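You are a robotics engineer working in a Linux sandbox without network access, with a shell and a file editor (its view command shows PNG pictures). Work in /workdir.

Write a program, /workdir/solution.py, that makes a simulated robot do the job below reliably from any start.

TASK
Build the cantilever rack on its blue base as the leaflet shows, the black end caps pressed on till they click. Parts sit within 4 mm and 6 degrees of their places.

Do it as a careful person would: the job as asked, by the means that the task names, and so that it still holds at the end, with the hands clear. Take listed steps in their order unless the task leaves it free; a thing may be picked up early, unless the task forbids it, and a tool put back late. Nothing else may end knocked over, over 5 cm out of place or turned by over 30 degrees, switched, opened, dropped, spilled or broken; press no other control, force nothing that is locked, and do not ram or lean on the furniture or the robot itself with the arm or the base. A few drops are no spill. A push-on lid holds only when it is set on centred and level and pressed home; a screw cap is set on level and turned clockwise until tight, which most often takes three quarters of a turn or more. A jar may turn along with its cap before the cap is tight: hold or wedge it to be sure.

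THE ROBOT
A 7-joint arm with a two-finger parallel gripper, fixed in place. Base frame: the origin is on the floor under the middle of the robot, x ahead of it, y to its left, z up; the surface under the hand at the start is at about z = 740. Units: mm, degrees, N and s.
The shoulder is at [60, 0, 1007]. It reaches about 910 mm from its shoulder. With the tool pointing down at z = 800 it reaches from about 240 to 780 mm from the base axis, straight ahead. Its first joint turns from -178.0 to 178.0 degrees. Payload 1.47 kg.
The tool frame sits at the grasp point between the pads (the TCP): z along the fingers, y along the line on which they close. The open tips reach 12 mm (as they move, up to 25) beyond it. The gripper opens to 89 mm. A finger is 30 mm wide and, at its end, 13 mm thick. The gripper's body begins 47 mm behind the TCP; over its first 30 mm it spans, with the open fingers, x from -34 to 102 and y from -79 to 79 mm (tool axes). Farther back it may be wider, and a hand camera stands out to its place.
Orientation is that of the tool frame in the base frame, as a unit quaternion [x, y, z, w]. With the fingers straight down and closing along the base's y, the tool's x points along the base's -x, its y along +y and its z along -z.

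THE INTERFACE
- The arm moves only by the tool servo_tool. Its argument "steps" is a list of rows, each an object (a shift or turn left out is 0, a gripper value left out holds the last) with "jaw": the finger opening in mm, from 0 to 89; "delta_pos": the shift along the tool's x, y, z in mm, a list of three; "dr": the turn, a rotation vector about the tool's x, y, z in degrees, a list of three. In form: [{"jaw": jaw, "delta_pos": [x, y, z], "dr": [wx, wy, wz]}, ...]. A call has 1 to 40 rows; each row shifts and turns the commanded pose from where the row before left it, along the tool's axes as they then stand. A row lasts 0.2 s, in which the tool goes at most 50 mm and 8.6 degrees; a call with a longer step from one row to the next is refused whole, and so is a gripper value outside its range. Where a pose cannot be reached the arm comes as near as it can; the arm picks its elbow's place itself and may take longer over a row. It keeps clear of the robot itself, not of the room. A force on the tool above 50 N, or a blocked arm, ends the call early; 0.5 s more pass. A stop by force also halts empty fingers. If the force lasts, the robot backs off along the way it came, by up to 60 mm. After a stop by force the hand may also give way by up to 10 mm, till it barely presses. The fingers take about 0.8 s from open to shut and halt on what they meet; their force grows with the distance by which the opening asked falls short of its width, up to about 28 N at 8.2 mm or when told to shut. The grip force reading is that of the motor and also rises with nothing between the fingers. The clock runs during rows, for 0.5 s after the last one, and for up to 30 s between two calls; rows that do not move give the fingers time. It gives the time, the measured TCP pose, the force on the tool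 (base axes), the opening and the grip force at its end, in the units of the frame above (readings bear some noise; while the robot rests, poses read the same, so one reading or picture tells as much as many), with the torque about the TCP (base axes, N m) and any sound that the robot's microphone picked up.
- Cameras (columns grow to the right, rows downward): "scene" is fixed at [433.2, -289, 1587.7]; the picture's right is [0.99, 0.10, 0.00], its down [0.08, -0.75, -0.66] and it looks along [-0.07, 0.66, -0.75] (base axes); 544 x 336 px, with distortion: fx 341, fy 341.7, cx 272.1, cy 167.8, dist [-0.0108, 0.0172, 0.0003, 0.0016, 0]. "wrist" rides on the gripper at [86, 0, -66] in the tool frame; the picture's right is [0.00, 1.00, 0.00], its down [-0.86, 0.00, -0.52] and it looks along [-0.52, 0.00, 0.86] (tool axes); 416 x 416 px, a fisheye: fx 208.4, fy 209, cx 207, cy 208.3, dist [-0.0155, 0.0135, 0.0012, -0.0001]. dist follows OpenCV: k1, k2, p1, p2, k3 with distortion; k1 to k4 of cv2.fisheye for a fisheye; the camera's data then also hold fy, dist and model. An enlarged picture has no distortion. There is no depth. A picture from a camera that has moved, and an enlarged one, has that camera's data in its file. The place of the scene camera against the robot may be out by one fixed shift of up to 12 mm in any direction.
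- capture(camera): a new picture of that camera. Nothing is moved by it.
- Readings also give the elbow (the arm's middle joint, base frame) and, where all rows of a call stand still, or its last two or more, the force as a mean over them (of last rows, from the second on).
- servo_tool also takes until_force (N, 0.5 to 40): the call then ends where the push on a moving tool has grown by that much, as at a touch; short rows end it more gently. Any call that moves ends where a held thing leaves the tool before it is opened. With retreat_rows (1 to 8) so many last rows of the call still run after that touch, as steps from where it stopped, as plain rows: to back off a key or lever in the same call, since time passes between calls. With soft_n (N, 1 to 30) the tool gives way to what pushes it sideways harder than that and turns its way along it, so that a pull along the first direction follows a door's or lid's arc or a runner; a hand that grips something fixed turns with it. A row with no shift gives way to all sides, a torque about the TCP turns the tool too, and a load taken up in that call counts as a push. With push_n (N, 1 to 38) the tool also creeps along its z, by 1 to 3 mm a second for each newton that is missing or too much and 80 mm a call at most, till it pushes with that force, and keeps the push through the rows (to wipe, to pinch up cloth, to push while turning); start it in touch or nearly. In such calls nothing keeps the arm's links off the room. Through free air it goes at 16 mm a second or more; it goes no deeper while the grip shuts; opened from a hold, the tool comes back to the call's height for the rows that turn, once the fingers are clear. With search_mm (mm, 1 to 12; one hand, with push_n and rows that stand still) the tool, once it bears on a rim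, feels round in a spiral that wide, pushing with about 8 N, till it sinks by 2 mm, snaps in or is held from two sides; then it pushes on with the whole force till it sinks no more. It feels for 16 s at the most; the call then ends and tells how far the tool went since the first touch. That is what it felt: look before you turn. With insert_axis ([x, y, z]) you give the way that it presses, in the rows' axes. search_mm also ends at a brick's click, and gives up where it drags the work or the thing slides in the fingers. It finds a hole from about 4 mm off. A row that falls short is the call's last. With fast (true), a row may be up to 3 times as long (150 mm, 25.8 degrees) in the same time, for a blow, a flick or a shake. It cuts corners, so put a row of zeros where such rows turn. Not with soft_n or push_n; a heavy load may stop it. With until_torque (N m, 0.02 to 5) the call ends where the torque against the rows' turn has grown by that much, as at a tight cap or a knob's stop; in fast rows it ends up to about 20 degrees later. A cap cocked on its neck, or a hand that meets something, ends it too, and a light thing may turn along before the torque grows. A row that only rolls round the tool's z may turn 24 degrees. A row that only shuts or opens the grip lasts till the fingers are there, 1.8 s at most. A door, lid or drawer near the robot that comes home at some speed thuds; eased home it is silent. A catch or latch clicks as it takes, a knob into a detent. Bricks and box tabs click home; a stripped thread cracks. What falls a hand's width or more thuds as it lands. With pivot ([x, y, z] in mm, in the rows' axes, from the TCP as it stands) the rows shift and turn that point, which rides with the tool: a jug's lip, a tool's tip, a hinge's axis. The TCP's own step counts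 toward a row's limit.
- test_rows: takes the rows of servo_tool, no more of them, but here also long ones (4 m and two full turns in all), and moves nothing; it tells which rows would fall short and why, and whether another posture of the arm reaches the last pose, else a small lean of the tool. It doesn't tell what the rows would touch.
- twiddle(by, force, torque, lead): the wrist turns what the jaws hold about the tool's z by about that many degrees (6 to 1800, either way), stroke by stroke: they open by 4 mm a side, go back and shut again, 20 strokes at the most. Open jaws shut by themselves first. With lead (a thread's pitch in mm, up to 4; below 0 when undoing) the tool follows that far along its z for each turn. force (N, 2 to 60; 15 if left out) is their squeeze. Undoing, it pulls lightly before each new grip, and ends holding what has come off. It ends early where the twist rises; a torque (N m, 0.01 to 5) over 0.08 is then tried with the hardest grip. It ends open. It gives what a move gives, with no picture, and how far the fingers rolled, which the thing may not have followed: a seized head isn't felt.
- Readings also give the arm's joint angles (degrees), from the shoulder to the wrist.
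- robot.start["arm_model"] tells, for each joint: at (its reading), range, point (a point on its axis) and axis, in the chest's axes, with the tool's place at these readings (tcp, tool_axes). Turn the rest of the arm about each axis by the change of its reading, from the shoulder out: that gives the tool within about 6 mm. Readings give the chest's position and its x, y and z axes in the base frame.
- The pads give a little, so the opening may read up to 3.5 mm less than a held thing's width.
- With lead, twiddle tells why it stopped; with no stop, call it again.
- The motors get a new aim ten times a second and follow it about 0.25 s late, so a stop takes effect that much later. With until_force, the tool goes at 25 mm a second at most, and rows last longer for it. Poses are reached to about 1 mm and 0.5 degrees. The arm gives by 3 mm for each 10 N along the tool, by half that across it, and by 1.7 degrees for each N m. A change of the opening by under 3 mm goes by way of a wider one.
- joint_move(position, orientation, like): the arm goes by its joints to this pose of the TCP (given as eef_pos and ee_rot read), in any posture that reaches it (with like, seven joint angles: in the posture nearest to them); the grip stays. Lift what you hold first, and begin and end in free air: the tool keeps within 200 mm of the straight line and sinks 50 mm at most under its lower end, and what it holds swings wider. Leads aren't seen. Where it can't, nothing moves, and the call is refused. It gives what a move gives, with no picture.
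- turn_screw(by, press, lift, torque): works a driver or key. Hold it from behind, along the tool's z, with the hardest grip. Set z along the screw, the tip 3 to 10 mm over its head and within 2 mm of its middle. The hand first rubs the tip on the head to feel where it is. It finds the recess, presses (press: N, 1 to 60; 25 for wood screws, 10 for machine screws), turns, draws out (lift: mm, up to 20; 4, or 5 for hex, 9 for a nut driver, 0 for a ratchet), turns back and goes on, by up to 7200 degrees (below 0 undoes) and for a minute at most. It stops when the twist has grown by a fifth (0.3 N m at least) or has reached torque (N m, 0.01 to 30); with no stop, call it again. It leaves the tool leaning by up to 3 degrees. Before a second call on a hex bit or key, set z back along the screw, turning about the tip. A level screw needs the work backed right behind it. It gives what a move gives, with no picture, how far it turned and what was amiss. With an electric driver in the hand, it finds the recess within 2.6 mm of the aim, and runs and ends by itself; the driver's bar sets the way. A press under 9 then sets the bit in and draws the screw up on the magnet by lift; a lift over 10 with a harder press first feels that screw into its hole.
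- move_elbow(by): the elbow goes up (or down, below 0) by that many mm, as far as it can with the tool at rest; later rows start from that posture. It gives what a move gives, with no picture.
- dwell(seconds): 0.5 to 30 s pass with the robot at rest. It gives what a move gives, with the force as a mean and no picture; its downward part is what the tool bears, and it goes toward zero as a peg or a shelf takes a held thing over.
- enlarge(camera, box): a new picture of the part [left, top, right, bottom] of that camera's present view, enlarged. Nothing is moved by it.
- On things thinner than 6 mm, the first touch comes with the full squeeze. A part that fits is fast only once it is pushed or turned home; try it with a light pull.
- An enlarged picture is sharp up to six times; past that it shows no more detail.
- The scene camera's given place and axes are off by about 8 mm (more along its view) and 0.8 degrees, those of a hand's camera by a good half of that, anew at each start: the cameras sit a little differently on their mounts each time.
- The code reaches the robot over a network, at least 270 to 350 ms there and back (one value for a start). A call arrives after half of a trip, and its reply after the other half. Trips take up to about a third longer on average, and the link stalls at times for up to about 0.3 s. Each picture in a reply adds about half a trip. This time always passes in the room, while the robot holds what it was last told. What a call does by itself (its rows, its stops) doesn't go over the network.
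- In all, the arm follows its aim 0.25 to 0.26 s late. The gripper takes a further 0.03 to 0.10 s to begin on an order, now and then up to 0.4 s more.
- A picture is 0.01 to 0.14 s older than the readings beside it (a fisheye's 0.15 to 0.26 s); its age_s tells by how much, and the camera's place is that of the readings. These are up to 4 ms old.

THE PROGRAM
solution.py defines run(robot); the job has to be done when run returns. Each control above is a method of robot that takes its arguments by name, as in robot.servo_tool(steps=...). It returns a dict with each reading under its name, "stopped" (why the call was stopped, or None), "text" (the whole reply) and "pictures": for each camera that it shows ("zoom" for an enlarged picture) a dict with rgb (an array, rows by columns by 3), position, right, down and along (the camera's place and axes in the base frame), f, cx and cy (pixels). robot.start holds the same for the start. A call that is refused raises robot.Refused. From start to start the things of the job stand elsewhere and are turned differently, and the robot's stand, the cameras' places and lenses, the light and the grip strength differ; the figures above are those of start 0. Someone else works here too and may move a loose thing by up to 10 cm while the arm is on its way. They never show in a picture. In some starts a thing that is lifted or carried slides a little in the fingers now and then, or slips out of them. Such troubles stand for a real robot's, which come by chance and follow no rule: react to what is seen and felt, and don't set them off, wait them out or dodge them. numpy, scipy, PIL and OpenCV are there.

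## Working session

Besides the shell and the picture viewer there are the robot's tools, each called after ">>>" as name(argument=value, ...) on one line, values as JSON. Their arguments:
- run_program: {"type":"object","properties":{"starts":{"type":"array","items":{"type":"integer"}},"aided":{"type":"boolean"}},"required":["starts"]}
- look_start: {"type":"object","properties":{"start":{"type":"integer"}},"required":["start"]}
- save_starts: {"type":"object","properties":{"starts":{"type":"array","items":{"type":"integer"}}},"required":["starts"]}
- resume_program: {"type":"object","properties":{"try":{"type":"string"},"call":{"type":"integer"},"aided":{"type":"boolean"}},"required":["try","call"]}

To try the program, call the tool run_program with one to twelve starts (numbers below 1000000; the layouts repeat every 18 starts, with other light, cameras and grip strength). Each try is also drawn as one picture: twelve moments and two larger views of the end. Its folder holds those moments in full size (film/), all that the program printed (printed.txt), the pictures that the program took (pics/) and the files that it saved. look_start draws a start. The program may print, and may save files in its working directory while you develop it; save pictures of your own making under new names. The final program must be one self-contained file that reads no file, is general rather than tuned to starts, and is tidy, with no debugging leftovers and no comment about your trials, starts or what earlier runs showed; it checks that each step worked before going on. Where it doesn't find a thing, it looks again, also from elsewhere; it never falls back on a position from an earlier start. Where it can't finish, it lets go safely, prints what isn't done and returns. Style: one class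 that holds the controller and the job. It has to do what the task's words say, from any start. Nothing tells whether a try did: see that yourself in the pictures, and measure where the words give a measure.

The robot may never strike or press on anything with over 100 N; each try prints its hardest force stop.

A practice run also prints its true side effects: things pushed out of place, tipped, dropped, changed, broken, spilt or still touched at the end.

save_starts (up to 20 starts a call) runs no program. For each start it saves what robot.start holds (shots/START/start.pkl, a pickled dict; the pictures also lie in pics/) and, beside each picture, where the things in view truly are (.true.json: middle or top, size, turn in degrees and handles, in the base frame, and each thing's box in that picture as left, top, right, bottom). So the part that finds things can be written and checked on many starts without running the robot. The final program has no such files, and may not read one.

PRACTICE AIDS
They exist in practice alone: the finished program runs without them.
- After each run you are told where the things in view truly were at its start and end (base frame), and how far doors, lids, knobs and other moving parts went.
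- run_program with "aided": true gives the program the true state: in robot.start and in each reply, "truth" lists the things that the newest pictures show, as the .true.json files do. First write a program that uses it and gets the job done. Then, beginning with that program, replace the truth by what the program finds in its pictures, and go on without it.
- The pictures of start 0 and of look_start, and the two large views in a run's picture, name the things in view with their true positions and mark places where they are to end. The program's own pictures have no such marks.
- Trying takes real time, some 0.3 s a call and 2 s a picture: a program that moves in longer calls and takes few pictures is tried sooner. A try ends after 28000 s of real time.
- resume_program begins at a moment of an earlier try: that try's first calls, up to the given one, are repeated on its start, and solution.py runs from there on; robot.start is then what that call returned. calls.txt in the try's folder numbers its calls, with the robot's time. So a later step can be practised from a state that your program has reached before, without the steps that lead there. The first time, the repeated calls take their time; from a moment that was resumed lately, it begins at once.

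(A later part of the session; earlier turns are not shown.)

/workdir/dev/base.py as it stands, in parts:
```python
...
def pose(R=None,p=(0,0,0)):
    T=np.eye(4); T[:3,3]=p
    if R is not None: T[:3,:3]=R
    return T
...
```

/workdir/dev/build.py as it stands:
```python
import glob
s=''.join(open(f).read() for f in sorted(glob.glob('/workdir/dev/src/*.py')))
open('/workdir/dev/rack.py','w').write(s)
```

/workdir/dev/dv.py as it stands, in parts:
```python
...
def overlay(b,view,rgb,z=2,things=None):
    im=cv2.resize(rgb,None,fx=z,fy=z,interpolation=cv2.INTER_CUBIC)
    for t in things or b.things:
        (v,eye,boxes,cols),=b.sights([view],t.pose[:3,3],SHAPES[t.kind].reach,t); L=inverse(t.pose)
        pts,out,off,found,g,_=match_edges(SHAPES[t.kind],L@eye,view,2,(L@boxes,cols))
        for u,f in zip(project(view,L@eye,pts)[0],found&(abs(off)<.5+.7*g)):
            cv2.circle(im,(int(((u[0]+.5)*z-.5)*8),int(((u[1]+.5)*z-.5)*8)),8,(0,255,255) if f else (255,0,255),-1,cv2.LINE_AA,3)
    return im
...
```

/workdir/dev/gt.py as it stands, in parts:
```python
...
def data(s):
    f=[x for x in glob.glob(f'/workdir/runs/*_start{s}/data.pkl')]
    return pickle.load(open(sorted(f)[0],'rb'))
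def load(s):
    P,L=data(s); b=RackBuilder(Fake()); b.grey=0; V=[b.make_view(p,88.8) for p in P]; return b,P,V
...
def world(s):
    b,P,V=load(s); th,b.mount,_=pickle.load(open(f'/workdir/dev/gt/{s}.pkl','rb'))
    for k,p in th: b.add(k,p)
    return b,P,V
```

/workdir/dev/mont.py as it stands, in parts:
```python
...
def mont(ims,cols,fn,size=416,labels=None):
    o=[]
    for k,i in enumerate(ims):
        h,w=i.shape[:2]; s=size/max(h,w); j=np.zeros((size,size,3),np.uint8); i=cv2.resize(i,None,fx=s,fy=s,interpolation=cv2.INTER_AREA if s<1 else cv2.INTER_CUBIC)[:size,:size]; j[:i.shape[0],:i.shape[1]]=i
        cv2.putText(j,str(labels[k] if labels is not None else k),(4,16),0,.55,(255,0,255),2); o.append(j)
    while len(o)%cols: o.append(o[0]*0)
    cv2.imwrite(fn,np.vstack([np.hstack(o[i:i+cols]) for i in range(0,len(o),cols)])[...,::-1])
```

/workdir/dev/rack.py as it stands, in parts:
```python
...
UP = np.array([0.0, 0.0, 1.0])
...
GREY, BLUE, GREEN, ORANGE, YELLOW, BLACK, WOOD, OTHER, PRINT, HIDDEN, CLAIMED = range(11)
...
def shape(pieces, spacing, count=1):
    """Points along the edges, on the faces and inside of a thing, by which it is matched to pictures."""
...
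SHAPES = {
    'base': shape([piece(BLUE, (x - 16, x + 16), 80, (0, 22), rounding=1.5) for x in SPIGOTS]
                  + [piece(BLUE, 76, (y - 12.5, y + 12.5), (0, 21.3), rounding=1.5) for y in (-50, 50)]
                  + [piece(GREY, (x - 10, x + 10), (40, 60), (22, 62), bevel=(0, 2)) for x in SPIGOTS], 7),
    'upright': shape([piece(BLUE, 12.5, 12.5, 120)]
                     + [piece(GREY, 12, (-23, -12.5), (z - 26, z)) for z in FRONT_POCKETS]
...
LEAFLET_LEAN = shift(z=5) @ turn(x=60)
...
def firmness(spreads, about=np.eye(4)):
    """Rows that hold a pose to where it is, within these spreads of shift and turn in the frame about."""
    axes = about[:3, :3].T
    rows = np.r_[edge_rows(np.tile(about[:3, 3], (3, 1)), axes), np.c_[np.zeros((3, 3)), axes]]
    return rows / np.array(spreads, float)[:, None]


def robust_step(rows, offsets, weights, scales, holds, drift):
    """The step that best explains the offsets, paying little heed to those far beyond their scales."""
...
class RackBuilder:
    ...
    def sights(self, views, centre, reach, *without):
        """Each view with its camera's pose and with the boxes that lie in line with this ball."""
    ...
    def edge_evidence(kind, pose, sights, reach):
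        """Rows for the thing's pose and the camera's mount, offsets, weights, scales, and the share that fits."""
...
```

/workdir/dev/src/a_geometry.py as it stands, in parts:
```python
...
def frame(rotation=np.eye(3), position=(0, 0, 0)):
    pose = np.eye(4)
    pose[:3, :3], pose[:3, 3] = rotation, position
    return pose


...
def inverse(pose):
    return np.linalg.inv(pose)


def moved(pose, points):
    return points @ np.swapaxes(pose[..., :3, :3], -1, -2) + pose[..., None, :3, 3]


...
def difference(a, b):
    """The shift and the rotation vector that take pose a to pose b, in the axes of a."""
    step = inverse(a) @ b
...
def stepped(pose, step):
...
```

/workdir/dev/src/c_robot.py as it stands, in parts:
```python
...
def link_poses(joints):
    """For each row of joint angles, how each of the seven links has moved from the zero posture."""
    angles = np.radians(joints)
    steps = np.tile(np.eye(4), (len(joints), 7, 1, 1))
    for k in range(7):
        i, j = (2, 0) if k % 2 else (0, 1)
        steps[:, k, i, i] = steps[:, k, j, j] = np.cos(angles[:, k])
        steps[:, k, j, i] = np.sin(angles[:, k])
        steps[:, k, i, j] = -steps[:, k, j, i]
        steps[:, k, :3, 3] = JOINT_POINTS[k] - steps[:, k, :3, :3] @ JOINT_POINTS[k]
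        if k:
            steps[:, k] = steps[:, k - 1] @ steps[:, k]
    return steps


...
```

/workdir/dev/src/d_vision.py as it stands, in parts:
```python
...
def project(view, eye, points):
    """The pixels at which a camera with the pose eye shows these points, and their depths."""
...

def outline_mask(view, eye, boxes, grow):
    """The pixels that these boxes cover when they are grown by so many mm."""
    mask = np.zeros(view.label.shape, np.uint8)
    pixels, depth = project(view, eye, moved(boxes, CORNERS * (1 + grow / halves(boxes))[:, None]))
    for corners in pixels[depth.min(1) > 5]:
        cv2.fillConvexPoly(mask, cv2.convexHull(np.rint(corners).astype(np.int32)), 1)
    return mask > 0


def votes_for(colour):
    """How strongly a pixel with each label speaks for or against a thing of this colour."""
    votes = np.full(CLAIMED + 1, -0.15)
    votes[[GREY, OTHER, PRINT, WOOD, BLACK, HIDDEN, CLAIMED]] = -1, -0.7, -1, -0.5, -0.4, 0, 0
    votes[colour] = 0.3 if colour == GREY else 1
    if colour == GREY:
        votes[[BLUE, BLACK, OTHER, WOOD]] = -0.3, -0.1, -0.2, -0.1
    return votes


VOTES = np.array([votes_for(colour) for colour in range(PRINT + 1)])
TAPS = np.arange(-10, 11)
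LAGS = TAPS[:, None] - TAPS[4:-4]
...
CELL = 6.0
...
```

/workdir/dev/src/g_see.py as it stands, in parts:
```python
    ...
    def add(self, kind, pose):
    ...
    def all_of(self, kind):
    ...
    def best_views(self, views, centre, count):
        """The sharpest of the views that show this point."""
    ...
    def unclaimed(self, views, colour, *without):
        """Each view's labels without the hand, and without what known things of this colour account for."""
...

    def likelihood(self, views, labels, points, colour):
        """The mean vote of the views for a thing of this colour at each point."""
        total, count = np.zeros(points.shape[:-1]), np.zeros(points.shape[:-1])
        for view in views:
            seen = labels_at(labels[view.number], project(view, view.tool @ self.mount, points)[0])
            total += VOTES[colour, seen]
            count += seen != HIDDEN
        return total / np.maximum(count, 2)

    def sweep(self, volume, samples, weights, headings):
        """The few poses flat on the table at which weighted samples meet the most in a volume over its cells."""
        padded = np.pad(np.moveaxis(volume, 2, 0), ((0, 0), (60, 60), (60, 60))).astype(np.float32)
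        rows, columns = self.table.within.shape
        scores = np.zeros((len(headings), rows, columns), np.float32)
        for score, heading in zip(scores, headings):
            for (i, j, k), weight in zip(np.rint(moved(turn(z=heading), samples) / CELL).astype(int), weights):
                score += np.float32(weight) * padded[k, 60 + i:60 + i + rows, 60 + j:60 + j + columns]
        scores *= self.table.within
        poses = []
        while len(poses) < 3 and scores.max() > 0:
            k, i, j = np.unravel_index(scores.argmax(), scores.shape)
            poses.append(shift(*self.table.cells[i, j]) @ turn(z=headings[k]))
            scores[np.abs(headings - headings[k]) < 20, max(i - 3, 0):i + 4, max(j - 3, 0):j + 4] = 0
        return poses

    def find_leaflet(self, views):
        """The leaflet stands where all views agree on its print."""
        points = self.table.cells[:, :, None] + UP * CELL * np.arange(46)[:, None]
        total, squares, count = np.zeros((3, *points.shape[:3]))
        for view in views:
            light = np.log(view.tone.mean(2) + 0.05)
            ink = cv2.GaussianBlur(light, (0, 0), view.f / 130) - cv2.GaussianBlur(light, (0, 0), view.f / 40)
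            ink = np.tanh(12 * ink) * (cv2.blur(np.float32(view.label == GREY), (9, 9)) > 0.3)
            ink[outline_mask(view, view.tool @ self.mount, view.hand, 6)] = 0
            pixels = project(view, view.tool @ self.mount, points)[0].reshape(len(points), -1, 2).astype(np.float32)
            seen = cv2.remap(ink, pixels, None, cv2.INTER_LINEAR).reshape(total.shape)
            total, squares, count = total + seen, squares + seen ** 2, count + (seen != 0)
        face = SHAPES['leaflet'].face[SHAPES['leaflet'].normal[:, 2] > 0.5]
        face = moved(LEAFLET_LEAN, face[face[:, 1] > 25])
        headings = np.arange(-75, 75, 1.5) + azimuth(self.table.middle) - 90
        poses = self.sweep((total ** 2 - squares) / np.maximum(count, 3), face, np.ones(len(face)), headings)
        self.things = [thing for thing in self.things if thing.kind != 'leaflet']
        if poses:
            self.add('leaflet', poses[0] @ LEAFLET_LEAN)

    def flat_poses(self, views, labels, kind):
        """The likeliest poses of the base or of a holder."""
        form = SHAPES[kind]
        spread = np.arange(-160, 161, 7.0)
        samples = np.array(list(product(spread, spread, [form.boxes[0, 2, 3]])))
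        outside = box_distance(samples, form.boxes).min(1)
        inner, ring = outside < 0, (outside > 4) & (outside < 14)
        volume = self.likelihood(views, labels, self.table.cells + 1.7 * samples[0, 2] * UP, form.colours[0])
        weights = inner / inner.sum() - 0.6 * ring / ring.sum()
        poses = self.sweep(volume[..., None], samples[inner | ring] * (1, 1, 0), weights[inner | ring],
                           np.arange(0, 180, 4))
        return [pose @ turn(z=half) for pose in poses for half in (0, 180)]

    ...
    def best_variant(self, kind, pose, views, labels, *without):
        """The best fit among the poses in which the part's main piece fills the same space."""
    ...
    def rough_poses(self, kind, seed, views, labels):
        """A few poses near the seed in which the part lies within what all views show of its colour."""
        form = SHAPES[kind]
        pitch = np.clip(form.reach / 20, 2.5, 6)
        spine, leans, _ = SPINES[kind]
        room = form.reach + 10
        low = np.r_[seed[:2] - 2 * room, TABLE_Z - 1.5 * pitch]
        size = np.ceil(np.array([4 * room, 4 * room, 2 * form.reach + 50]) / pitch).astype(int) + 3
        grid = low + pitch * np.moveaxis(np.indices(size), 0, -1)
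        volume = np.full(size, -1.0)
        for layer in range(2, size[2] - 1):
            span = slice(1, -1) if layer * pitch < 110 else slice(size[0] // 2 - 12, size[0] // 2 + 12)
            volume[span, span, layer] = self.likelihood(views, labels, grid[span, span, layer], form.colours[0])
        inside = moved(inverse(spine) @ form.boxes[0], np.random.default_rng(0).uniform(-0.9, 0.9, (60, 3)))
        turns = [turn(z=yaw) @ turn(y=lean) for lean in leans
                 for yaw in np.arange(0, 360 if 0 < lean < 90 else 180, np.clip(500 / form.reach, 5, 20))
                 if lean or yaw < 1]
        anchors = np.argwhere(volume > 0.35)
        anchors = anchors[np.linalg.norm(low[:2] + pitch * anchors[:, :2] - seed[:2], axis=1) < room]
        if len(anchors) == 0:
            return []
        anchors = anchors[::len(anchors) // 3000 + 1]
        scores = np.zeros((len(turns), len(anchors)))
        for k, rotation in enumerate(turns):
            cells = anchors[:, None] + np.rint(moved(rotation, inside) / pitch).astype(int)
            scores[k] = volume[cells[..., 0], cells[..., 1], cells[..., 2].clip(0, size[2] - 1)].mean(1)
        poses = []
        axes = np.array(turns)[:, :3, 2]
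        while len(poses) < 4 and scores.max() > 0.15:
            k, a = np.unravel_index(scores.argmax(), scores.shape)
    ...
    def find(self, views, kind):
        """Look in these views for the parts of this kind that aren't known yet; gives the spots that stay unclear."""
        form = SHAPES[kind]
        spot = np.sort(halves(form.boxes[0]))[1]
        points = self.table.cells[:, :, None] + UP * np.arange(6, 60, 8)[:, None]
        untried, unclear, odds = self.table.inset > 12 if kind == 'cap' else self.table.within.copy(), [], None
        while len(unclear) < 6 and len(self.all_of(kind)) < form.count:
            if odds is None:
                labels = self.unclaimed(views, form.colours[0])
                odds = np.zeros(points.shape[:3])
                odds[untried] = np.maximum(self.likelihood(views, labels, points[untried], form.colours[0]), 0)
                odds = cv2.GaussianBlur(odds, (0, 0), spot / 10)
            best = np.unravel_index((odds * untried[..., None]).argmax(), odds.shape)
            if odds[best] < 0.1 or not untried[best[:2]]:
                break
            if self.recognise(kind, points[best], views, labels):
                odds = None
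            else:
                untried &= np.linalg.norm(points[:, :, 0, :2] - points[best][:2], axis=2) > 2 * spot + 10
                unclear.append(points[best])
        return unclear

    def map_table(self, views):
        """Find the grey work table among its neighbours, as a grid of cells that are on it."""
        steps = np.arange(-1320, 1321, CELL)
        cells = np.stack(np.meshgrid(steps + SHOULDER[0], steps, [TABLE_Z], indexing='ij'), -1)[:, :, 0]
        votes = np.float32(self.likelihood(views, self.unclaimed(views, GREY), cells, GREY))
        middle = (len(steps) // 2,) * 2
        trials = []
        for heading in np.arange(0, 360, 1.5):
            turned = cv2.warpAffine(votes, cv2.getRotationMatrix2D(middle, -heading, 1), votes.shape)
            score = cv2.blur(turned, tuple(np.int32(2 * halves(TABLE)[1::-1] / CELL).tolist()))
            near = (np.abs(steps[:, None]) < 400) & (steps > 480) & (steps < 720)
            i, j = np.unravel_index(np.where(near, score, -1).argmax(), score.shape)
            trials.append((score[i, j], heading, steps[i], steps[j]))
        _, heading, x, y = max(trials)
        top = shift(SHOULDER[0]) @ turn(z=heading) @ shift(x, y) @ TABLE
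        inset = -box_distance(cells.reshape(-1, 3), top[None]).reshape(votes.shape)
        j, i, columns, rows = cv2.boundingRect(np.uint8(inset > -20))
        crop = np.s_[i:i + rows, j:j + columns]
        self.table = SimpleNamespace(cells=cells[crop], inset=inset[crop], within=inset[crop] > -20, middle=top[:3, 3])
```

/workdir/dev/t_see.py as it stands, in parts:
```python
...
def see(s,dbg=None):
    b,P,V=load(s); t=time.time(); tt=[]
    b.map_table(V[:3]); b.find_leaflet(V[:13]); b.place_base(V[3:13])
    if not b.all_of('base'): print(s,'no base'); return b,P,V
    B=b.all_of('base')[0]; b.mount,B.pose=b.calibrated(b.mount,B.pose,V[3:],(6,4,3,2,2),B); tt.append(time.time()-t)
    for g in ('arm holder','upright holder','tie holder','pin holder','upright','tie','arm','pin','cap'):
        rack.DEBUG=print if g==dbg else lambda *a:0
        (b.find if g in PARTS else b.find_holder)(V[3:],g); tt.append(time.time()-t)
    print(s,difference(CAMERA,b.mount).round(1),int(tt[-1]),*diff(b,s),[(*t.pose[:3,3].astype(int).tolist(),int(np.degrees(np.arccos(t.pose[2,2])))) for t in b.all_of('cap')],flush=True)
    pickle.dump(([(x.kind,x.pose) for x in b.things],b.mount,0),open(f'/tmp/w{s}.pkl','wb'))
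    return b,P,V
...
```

View /tmp/a.png

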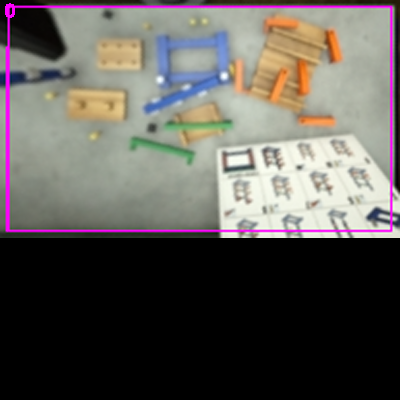

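```bash
cd /workdir/dev; python3 - <<'E'
s=open('src/d_vision.py').read()
s=s.replace("def outline_mask(",'''def spread_over(view, eye, image, corner, pitch, size):
    """What a picture shows at each point of a grid (x, y, z); zero where the point is out of sight."""
    lens = np.array([[view.f, 0, view.centre[0]], [0, view.f, view.centre[1]], [0, 0, 1]])
    grid = lens @ (inverse(eye) @ frame(np.diag(pitch), corner))[:3]
    flat = grid[2, 0] * np.arange(size[0])[:, None] + grid[2, 1] * np.arange(size[1])
    layers = np.zeros((size[2], size[0], size[1], *image.shape[2:]), np.float32)
    for k, layer in enumerate(layers):
        plane = np.c_[grid[:, 1], grid[:, 0], grid[:, 3] + k * grid[:, 2]]
        cv2.warpPerspective(image, plane, (size[1], size[0]), layer, cv2.INTER_LINEAR | cv2.WARP_INVERSE_MAP)
        if flat.min() + plane[2, 2] < 20:
            layer[flat + plane[2, 2] < 20] = 0
    return np.moveaxis(layers, 0, 2)


def outline_mask(''',1)
open('src/d_vision.py','w').write(s)
s=open('src/g_see.py').read()
a=s.index('    def likelihood'); b=s.index('    def sweep')
s=s[:a]+'''    def likelihood(self, views, labels, colour, corner, pitch, size):
        """The mean vote of the views for a thing of this colour at each point of a grid."""
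        table = np.float32(np.c_[VOTES[colour], np.arange(CLAIMED + 1) != HIDDEN])
        total = sum(spread_over(view, view.tool @ self.mount, table[labels[view.number]], corner, pitch, size)
                    for view in views)
        return total[..., 0] / np.maximum(total[..., 1], 2)

    def over_table(self, heights):
        """The corner, pitch and size of the grid that lies at these evenly spaced heights over the table's cells."""
        return (self.table.cells[0, 0] + heights[0] * UP, (CELL, CELL, heights[-1] - heights[len(heights) - 2]),
                (*self.table.within.shape, len(heights)))

'''+s[b:]
s=s.replace("""        points = self.table.cells[:, :, None] + UP * CELL * np.arange(46)[:, None]
        total, squares, count = np.zeros((3, *points.shape[:3]))
""","""        total = squares = count = 0
""")
a=s.index("            pixels = project(view, view.tool @ self.mount, points)[0].reshape"); b=s.index("            total, squares, count = total + seen")
s=s[:a]+"            seen = spread_over(view, view.tool @ self.mount, ink, *self.over_table(CELL * np.arange(46)))\n"+s[b:]
s=s.replace("face = moved(LEAFLET_LEAN, face[face[:, 1] > 25])","face = moved(LEAFLET_LEAN, face[face[:, 1] > 25])")
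s=s.replace("np.arange(-75, 75, 1.5)","np.arange(-60, 60, 1.5)")
s=s.replace("self.likelihood(views, labels, self.table.cells + 1.7 * samples[0, 2] * UP, form.colours[0])","self.likelihood(views, labels, form.colours[0], *self.over_table([1.7 * samples[0, 2]]))").replace("self.sweep(volume[..., None], samples[inner | ring] * (1, 1, 0), weights[inner | ring],\n                           np.arange(0, 180, 4))","self.sweep(volume, samples[inner | ring] * (1, 1, 0), weights[inner | ring], np.arange(0, 180, 5))")
s=s.replace("np.arange(-160, 161, 7.0)","np.arange(-160, 161, 9.0)")
a=s.index("        grid = low + pitch * np.moveaxis"); b=s.index("        inside = moved(inverse(spine)")
s=s[:a]+"""        volume = self.likelihood(views, labels, form.colours[0], low, (pitch,) * 3, size)
        volume[:, :, [0, 1, -1]] = -1
"""+s[b:]
a=s.index("        anchors = anchors[::len(anchors) // 3000"); b=s.index("        poses = []\n        axes = np.array(turns)")
s=s[:a]+"""        anchors = anchors[::len(anchors) // 2000 + 1]
        padded = np.pad(volume, ((0, 0), (0, 0), (30, 30)), constant_values=-1).copy()
        strides = np.array(padded.strides) // padded.itemsize
        cells = np.rint(moved(np.array(turns), inside) / pitch).astype(int) @ strides
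        scores = np.array([padded.take(((anchors + (0, 0, 30)) @ strides)[:, None] + row).mean(1) for row in cells])
"""+s[b:]
s=s.replace("""                odds = np.zeros(points.shape[:3])
                odds[untried] = np.maximum(self.likelihood(views, labels, points[untried], form.colours[0]), 0)
                odds = cv2.GaussianBlur(odds, (0, 0), spot / 10)
""","""                odds = self.likelihood(views, labels, form.colours[0], *self.over_table(heights))
                odds = cv2.GaussianBlur(np.maximum(odds, 0) * untried[..., None], (0, 0), spot / 10)
""")
s=s.replace("        points = self.table.cells[:, :, None] + UP * np.arange(6, 60, 8)[:, None]\n","        heights = np.arange(6, 62, 7)\n        points = self.table.cells[:, :, None] + UP * heights[:, None]\n")
s=s.replace("votes = np.float32(self.likelihood(views, self.unclaimed(views, GREY), cells, GREY))","votes = self.likelihood(views, self.unclaimed(views, GREY), GREY, cells[0, 0], (CELL,) * 3,\n                                (*cells.shape[:2], 1))[..., 0]")
s=s.replace("(np.abs(steps[:, None]) < 400) & (steps > 480) & (steps < 720)","(np.abs(steps[:, None]) < 500) & (steps > 400) & (steps < 900)")
open('src/g_see.py','w').write(s)
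E
python3 build.py; export OMP_NUM_THREADS=1 OPENBLAS_NUM_THREADS=1; time python3 t_see.py $(seq 45 62) 2>&1 | tail -30
```

```text
45 [ 4.6  2.9  2.3 -0.  -0.1 -0.2] 27 {'cap': 2} ['upright@[419, 190, 860] d11 a15'] []
46 [ 3.9  3.6  8.6 -0.  -0.3  0.4] 28 {'cap': 2, 'tie holder': 1} ['pin@[703, 10, 758] d4 a2', 'tie@[478, 408, 762] d1 a180'] []
47 [ 0.9 -0.3 -6.6 -0.  -0.4  0.2] 21 {} ['tie@[477, -268, 762] d1 a180', 'tie@[622, -388, 760] d18 a87'] [(311, -727, 749, 0), (375, -668, 749, 0)]
48 [-2.2  2.1 -2.6 -0.2  0.1  0.3] 21 {'cap': 2} ['tie@[156, 558, 761] d1 a180'] []
49 [ 3.2  2.4 -7.3 -0.1 -0.  -0.1] 23 {'cap': 1} [] [(581, 295, 751, 29)]
50 [-0.4  5.5 -0.7  0.7  0.   0.1] 28 {'upright': 1, 'cap': 1} ['upright@[502, -51, 859] d87 a4'] [(388, 92, 749, 29)]
51 [ 0.7  3.2 -2.8 -0.6  0.2 -0.3] 24 {'cap': 1} [] [(292, -648, 747, 0)]
52 [-2.5 -3.1  4.3 -0.  -0.   0.1] 26 {'cap': 2} ['upright@[613, 455, 762] d49 a180'] []
53 [-0.7  1.   1.9 -0.1  0.  -0.2] 25 {} [] [(437, -189, 748, 0), (386, -152, 748, 0)]
54 [ 3.1  6.3 -4.   0.5 -0.   0.3] 30 {} ['arm@[-12, 468, 746] d19 a89'] [(328, 154, 749, 0), (561, 49, 748, 0)]
55 [ 1.8  0.4 10.3  0.2  0.2  0.1] 25 {'upright': 1, 'arm': 2, 'pin': 2, 'cap': 2} ['upright@[443, 120, 860] d317 a28', 'arm@[104, 547, 749] d95 a61', 'pin@[336, 185, 759] d251 a3', 'arm@[109, 456, 749] d158 a84', 'pin@[396, 150, 758] d217 a3'] []
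56 [ 0.5  2.2 -2.1  0.3  0.   0.2] 26 {'cap': 2} ['arm@[192, 577, 759] d5 a17', 'pin@[491, 114, 754] d7 a25'] []
57 [ 0.9  1.1  1.6 -0.5  0.1  0.1] 22 {'arm': 2, 'pin': 2, 'cap': 2} ['arm@[-192, 408, 762] d94 a40', 'arm@[-37, 335, 749] d142 a87', 'pin@[316, 337, 758] d142 a3', 'pin@[217, 324, 758] d237 a3'] []
58 [-1.1  0.  -3.7 -0.3 -0.4 -0.1] 27 {'pin': 2, 'cap': 2} ['arm@[-59, 322, 755] d31 a141', 'pin@[487, 295, 758] d85 a4', 'pin@[646, 411, 758] d4 a4', 'pin@[396, 286, 759] d176 a4'] []
59 [ 0.6  1.   8.2 -0.   0.4  0. ] 27 {'arm': 1, 'cap': 1, 'tie holder': 1} ['arm@[-74, 309, 757] d99 a169', 'pin@[779, 344, 758] d4 a2', 'tie@[308, 516, 762] d1 a180', 'tie@[306, 566, 762] d1 a180'] [(439, 569, 752, 119)]
60 [ 1.9  0.9  6.3  0.3  0.2 -0. ] 27 {'arm': 2, 'pin': 1} ['arm@[31, 513, 750] d152 a137', 'pin@[310, 142, 758] d123 a2', 'arm@[153, 351, 750] d91 a109', 'tie@[424, 476, 788] d27 a179'] [(671, 21, 751, 150), (628, 56, 749, 89)]
61 [ -2.7   5.7 -13.4   0.3   0.4  -0. ] 23 {'cap': 1, 'tie holder': 1} ['arm@[330, 600, 759] d19 a90', 'tie@[563, 311, 765] d1 a180'] [(287, 244, 751, 59)]
62 [-1.1  0.3  0.1  0.   0.  -0.3] 22 {'cap': 2} ['tie@[700, 244, 762] d26 a175'] []
real	4m10.825s
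user	7m47.952s
sys	0m3.713s
```

```bash
cd /workdir/dev; python3 - <<'E'
s=open('src/g_see.py').read()
s=s.replace("def likelihood(self, views, labels, colour, corner, pitch, size):\n        \"\"\"The mean vote of the views for a thing of this colour at each point of a grid.","def likelihood(self, views, labels, votes, corner, pitch, size):\n        \"\"\"The mean vote of the views at each point of a grid.")
s=s.replace("np.c_[VOTES[colour], np.arange","np.c_[votes, np.arange")
s=s.replace("self.likelihood(views, labels, form.colours[0],","self.likelihood(views, labels, VOTES[form.colours[0]],")
s=s.replace("self.unclaimed(views, GREY), GREY, cells","self.unclaimed(views, GREY), TABLE_VOTES, cells")
open('src/g_see.py','w').write(s)
s=open('src/d_vision.py').read()
s=s.replace("TAPS = np","TABLE_VOTES = np.array([1, 0.5, 1, 1, 0, -1, 0, -1.5, 0, 0, 0])\nTAPS = np",1)
s=s.replace("votes[[BLUE, BLACK, OTHER, WOOD]] = -0.3, -0.1, -0.2, -0.1","votes[[BLUE, BLACK, OTHER, WOOD]] = -1, 0, 0, -0.2")
open('src/d_vision.py','w').write(s)
E
python3 build.py; export OMP_NUM_THREADS=1 OPENBLAS_NUM_THREADS=1
cat > dbg.py <<'E'
from gt import *
def seen(s):
    b,P,V=load(s); th,b.mount,_=pickle.load(open(f'/tmp/w{s}.pkl','rb'))
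    for k,p in th: b.add(k,p)
    return b,P,V
def crops(b,P,V,t,n=4,pos=None,r=None):
    ims=[]; pos=t.pose[:3,3] if pos is None else np.array(pos,float)
    for v in b.best_views(V,pos,n):
        u,d=project(v,v.tool@b.mount,pos); R=v.f/d*(r or SHAPES[t.kind].reach*1.15+8)
        im=overlay(b,v,P[[x.number for x in V].index(v.number)]['rgb'],3); ims.append(cv2.getRectSubPix(cv2.copyMakeBorder(im,900,900,900,900,0),(min(1800,int(6*R)),)*2,tuple(3*u+900)))
    return (ims+[np.zeros((9,9,3),np.uint8)]*n)[:n]
def near(b,kind,xy): return min(b.all_of(kind),key=lambda t:np.linalg.norm(t.pose[:2,3]-xy))
def variants(b,V,t):
    rack.DEBUG=print; b.best_variant(t.kind,t.pose,V[3:],b.unclaimed(V[3:],SHAPES[t.kind].colours[0],t),t)
E
python3 - <<'E'
from dbg import *
ims=[]
for s,k,xy in ((46,'tie',(478,408)),(62,'tie',(700,244)),(52,'upright',(613,455))):
    b,P,V=seen(s); t=near(b,k,xy); variants(b,V,t); ims+=crops(b,P,V,t); print()
mont(ims,4,'/tmp/a.png',450)
E
```

```text
tie [478.81 408.37 762.6 ] [0. 0. 1.] 0.84 6 0.91 1.0 16372
tie [468.85 400.08 775.52] [0. 1. 0.] 0.67 6 0.58 0.75 7688
tie [478.82 408.59 788.63] [ 0.   -0.01 -1.  ] 0.78 6 0.89 0.75 11188
tie [488.8  416.74 775.55] [ 0. -1.  0.] 0.7 6 0.65 0.75 8613
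tie [478.87 408.44 762.59] [-0.  0.  1.] 0.86 6 0.88 1.0 16120
tie [488.85 416.68 775.55] [-0.  1.  0.] 0.71 6 0.64 0.75 8701
tie [478.71 408.3  788.46] [ 0.   -0.01 -1.  ] 0.75 6 0.88 0.75 10914
tie [468.84 400.06 775.59] [-0. -1. -0.] 0.68 6 0.6 0.75 7990

tie [700.77 245.16 788.25] [-0.01 -0.05 -1.  ] 0.64 6 0.83 1.0 11821
tie [713.29 245.1  774.75] [-0.   -1.    0.02] 0.59 6 0.57 1.0 8866
tie [700.46 244.74 762.21] [-0.   -0.02  1.  ] 0.73 6 0.9 1.0 11247
tie [687.23 244.55 775.05] [-0.    1.    0.02] 0.6 6 0.59 1.0 7352
tie [700.54 244.74 787.99] [ 0.    0.02 -1.  ] 0.63 6 0.82 1.0 11591
tie [687.22 244.48 775.13] [ 0.   -1.    0.02] 0.61 6 0.63 1.0 7929
tie [700.41 244.76 762.24] [0.   0.01 1.  ] 0.74 6 0.87 1.0 11344
tie [713.28 245.13 774.69] [0.   1.   0.02] 0.59 6 0.59 1.0 9242

upright [661.7  459.11 762.22] [ 0.02 -1.   -0.  ] 0.47 6 0.81 1.0 11458
upright [661.9  459.11 761.7 ] [-1.   -0.03 -0.  ] 0.31 6 0.45 0.75 4128
upright [663.26 459.06 764.01] [-0.01  1.   -0.02] 0.31 6 0.2 1.0 2068
upright [663.11 459.18 761.78] [1.   0.02 0.  ] 0.3 6 0.42 0.75 3899
upright [662.49 459.06 763.5 ] [0.   1.   0.02] 0.35 6 0.39 1.0 4493
upright [663.2  459.23 761.66] [ 1.   -0.03  0.  ] 0.28 6 0.43 0.75 3608
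upright [663.58 459.12 763.96] [ 0.   -1.    0.01] 0.24 6 -0.16 1.0 -1312
upright [663.12 459.16 761.83] [-1.    0.02  0.  ] 0.3 6 0.25 0.75 2291
```

View /tmp/a.png

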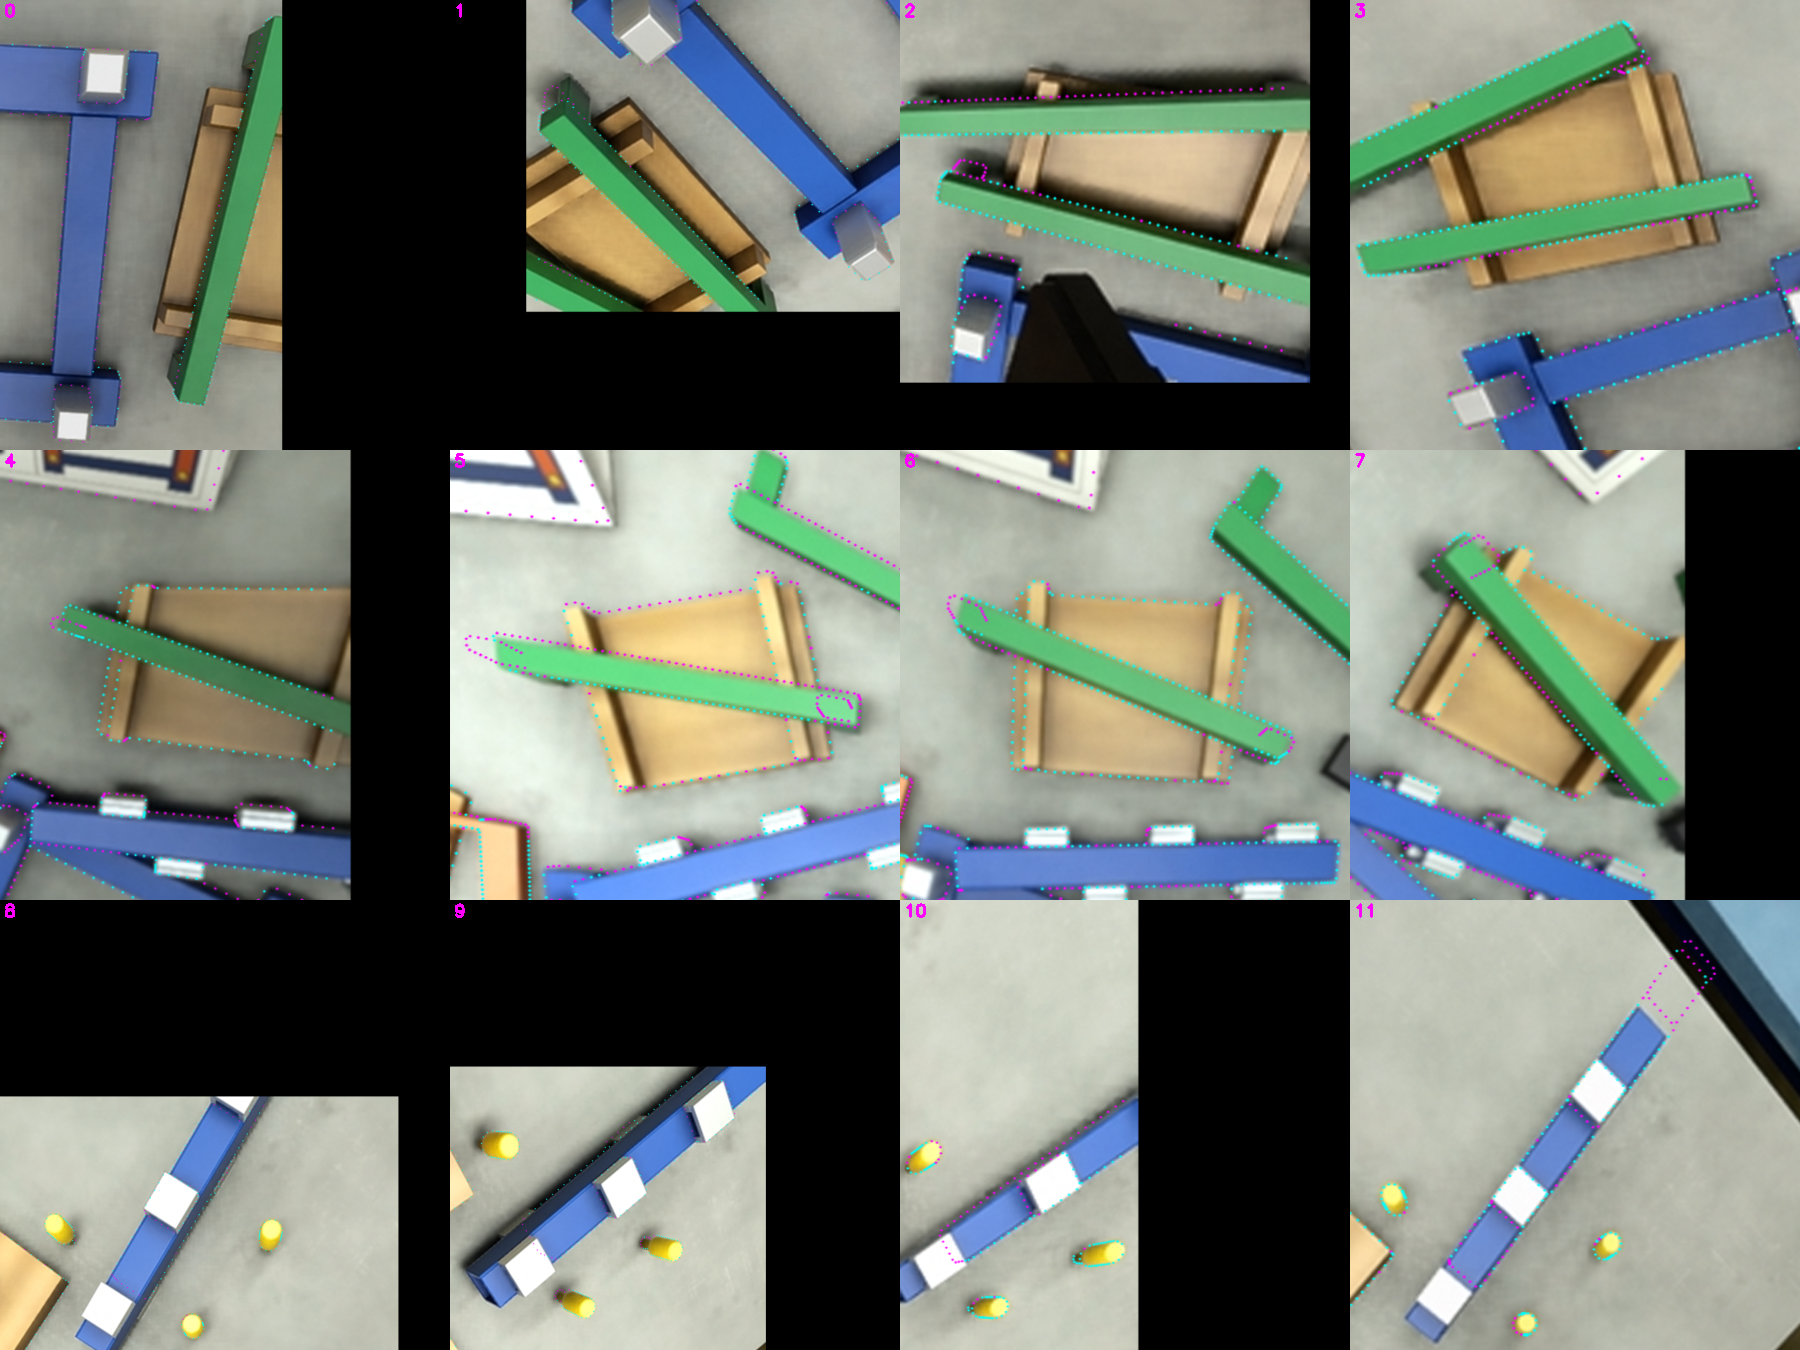

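```bash
cd /workdir/dev; export OMP_NUM_THREADS=1 OPENBLAS_NUM_THREADS=1; cat > t_view.py <<'E'
from gt import *
for s in map(int,sys.argv[1:]):
    b,P,V=world(s); L=data(s)[1]; out=[]
    for v,p in zip(V[3:],P[3:]):
        m0=b.mount
        for reach in (6,4,3,2):
            T=np.vstack([b.edge_evidence(t.kind,t.pose,b.sights([v],t.pose[:3,3],SHAPES[t.kind].reach,t),reach)[0] for t in b.things if t.kind not in('leaflet','cap')])
            b.mount=stepped(b.mount,robust_step(T[:,6:12],*T[:,12:].T,firmness((.01,.01,2,1,1,1)),difference(m0,b.mount)))
        d=difference(m0,b.mount); b.mount=m0; r=L[p['call']-2]; tl=frame(Rotation.from_quat(r['ee_rot']).as_matrix(),r['eef_pos']); e=difference(tl,v.tool)
        print(s,len(T),'age %.2f'%p.get('age_s',-1),'fix',d[2:],'since move',e, 'dj',np.abs(np.array(r['joint angles'])-[x for x in L[:p['call']-2] if 'joint angles' in x][-1]['joint angles']).max().round())
E
python3 t_view.py 62 52
```

```text
62 386 age 0.25 fix [-1.02 -0.05  0.08  0.  ] since move [0.29 0.86 0.44 0.16 0.03 0.12] dj 24.0
62 274 age 0.25 fix [-0.1  -0.25 -0.22 -0.14] since move [-0.02  0.97 -0.64 -0.41  0.32  0.14] dj 53.0
62 897 age 0.23 fix [-0.74 -0.05  0.02  0.01] since move [ 0.05  1.41  0.71  0.12 -0.2   0.1 ] dj 42.0
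62 466 age 0.24 fix [-0.52 -0.1   0.09  0.02] since move [ 0.37 -0.67 -0.52  0.06  0.3   0.1 ] dj 33.0
62 1232 age 0.23 fix [-1.18  0.1   0.06  0.01] since move [-0.81  0.82  0.43  0.08 -0.08  0.03] dj 32.0
62 1032 age 0.23 fix [ 0.62 -0.11  0.03  0.13] since move [ 0.74 -0.25 -0.78  0.1   0.1  -0.03] dj 40.0
62 1483 age 0.24 fix [-0.39 -0.06 -0.02  0.06] since move [-0.22  0.81 -0.09  0.06  0.05  0.1 ] dj 38.0
62 1075 age 0.25 fix [-0.18 -0.02 -0.04  0.  ] since move [-0.8  -0.07  0.19  0.03  0.02  0.04] dj 42.0
62 1351 age 0.23 fix [ 0.13 -0.04 -0.01  0.01] since move [-0.59  0.54 -0.23 -0.01  0.05  0.04] dj 39.0
62 954 age 0.23 fix [-0.14 -0.07  0.01  0.05] since move [-0.2   0.38 -0.73 -0.01  0.14 -0.  ] dj 33.0
62 467 age 0.25 fix [-0.12 -0.04  0.01 -0.02] since move [ 0.01 -0.23 -0.16 -0.04  0.    0.18] dj 94.0
62 478 age 0.24 fix [-0.28 -0.01 -0.02  0.05] since move [ 0.63  0.14 -0.3  -0.02 -0.03 -0.08] dj 200.0
62 522 age 0.24 fix [ 0.65  0.17 -0.02  0.08] since move [-1.41  0.04 -0.6  -0.01  0.04  0.14] dj 90.0
62 492 age 0.23 fix [ 0.93  0.07 -0.07  0.12] since move [-0.46  0.34 -1.   -0.09  0.09 -0.06] dj 46.0
62 383 age 0.23 fix [-0.7   0.03 -0.03 -0.01] since move [-0.16  0.04 -0.11 -0.1  -0.13 -0.05] dj 34.0
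62 339 age 0.25 fix [-0.06  0.01 -0.07  0.01] since move [-0.42  0.01  0.52  0.09  0.03  0.04] dj 33.0
52 665 age 0.26 fix [ 0.07 -0.04  0.01  0.06] since move [ 0.08  0.52 -0.15  0.09  0.06  0.04] dj 22.0
52 697 age 0.25 fix [ 2.28 -0.46  0.32 -0.24] since move [ 0.89  0.89 -0.45  0.26  0.62  0.49] dj 35.0
52 1386 age 0.23 fix [ 0.23 -0.01  0.02 -0.01] since move [-0.1   0.41  0.16  0.05  0.11 -0.01] dj 34.0
52 912 age 0.23 fix [-0.52 -0.05  0.04  0.11] since move [-0.22 -0.14  0.97  0.07  0.16 -0.06] dj 39.0
52 1452 age 0.24 fix [-0.31  0.07 -0.   -0.02] since move [ 0.07  1.07  0.43  0.09 -0.03  0.09] dj 39.0
52 741 age 0.26 fix [ 0.38 -0.05 -0.01 -0.03] since move [-0.03  0.48 -0.21  0.01  0.16  0.05] dj 47.0
52 968 age 0.24 fix [ 0.47 -0.05  0.03  0.02] since move [-0.68 -0.18 -0.3  -0.07  0.15 -0.12] dj 27.0
52 386 age 0.24 fix [ 0.16 -0.11 -0.   -0.09] since move [ 0.66 -0.    0.63  0.06  0.08 -0.1 ] dj 23.0
52 626 age 0.26 fix [ 0.03 -0.02 -0.03 -0.05] since move [ 0.09  0.23 -0.25  0.01  0.    0.05] dj 68.0
52 387 age 0.26 fix [0.23 0.05 0.01 0.03] since move [-0.27 -0.29  0.13 -0.06  0.05  0.02] dj 92.0
52 488 age 0.24 fix [ 1.54  0.05 -0.04 -0.  ] since move [ 0.26  0.3  -0.38 -0.05 -0.07 -0.05] dj 206.0
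52 512 age 0.24 fix [-0.09 -0.04 -0.04 -0.15] since move [-0.28  0.95 -0.1  -0.03  0.17  0.03] dj 102.0
52 581 age 0.23 fix [-0.24  0.    0.01  0.01] since move [-0.03  0.18 -0.29  0.02  0.03 -0.05] dj 28.0
52 371 age 0.25 fix [ 0.1   0.    0.01 -0.01] since move [-0.11  0.23  0.49  0.01  0.04 -0.08] dj 28.0
52 387 age 0.25 fix [-0.37 -0.    0.02  0.13] since move [ 0.13 -0.26  0.28  0.03  0.08 -0.04] dj 57.0
```

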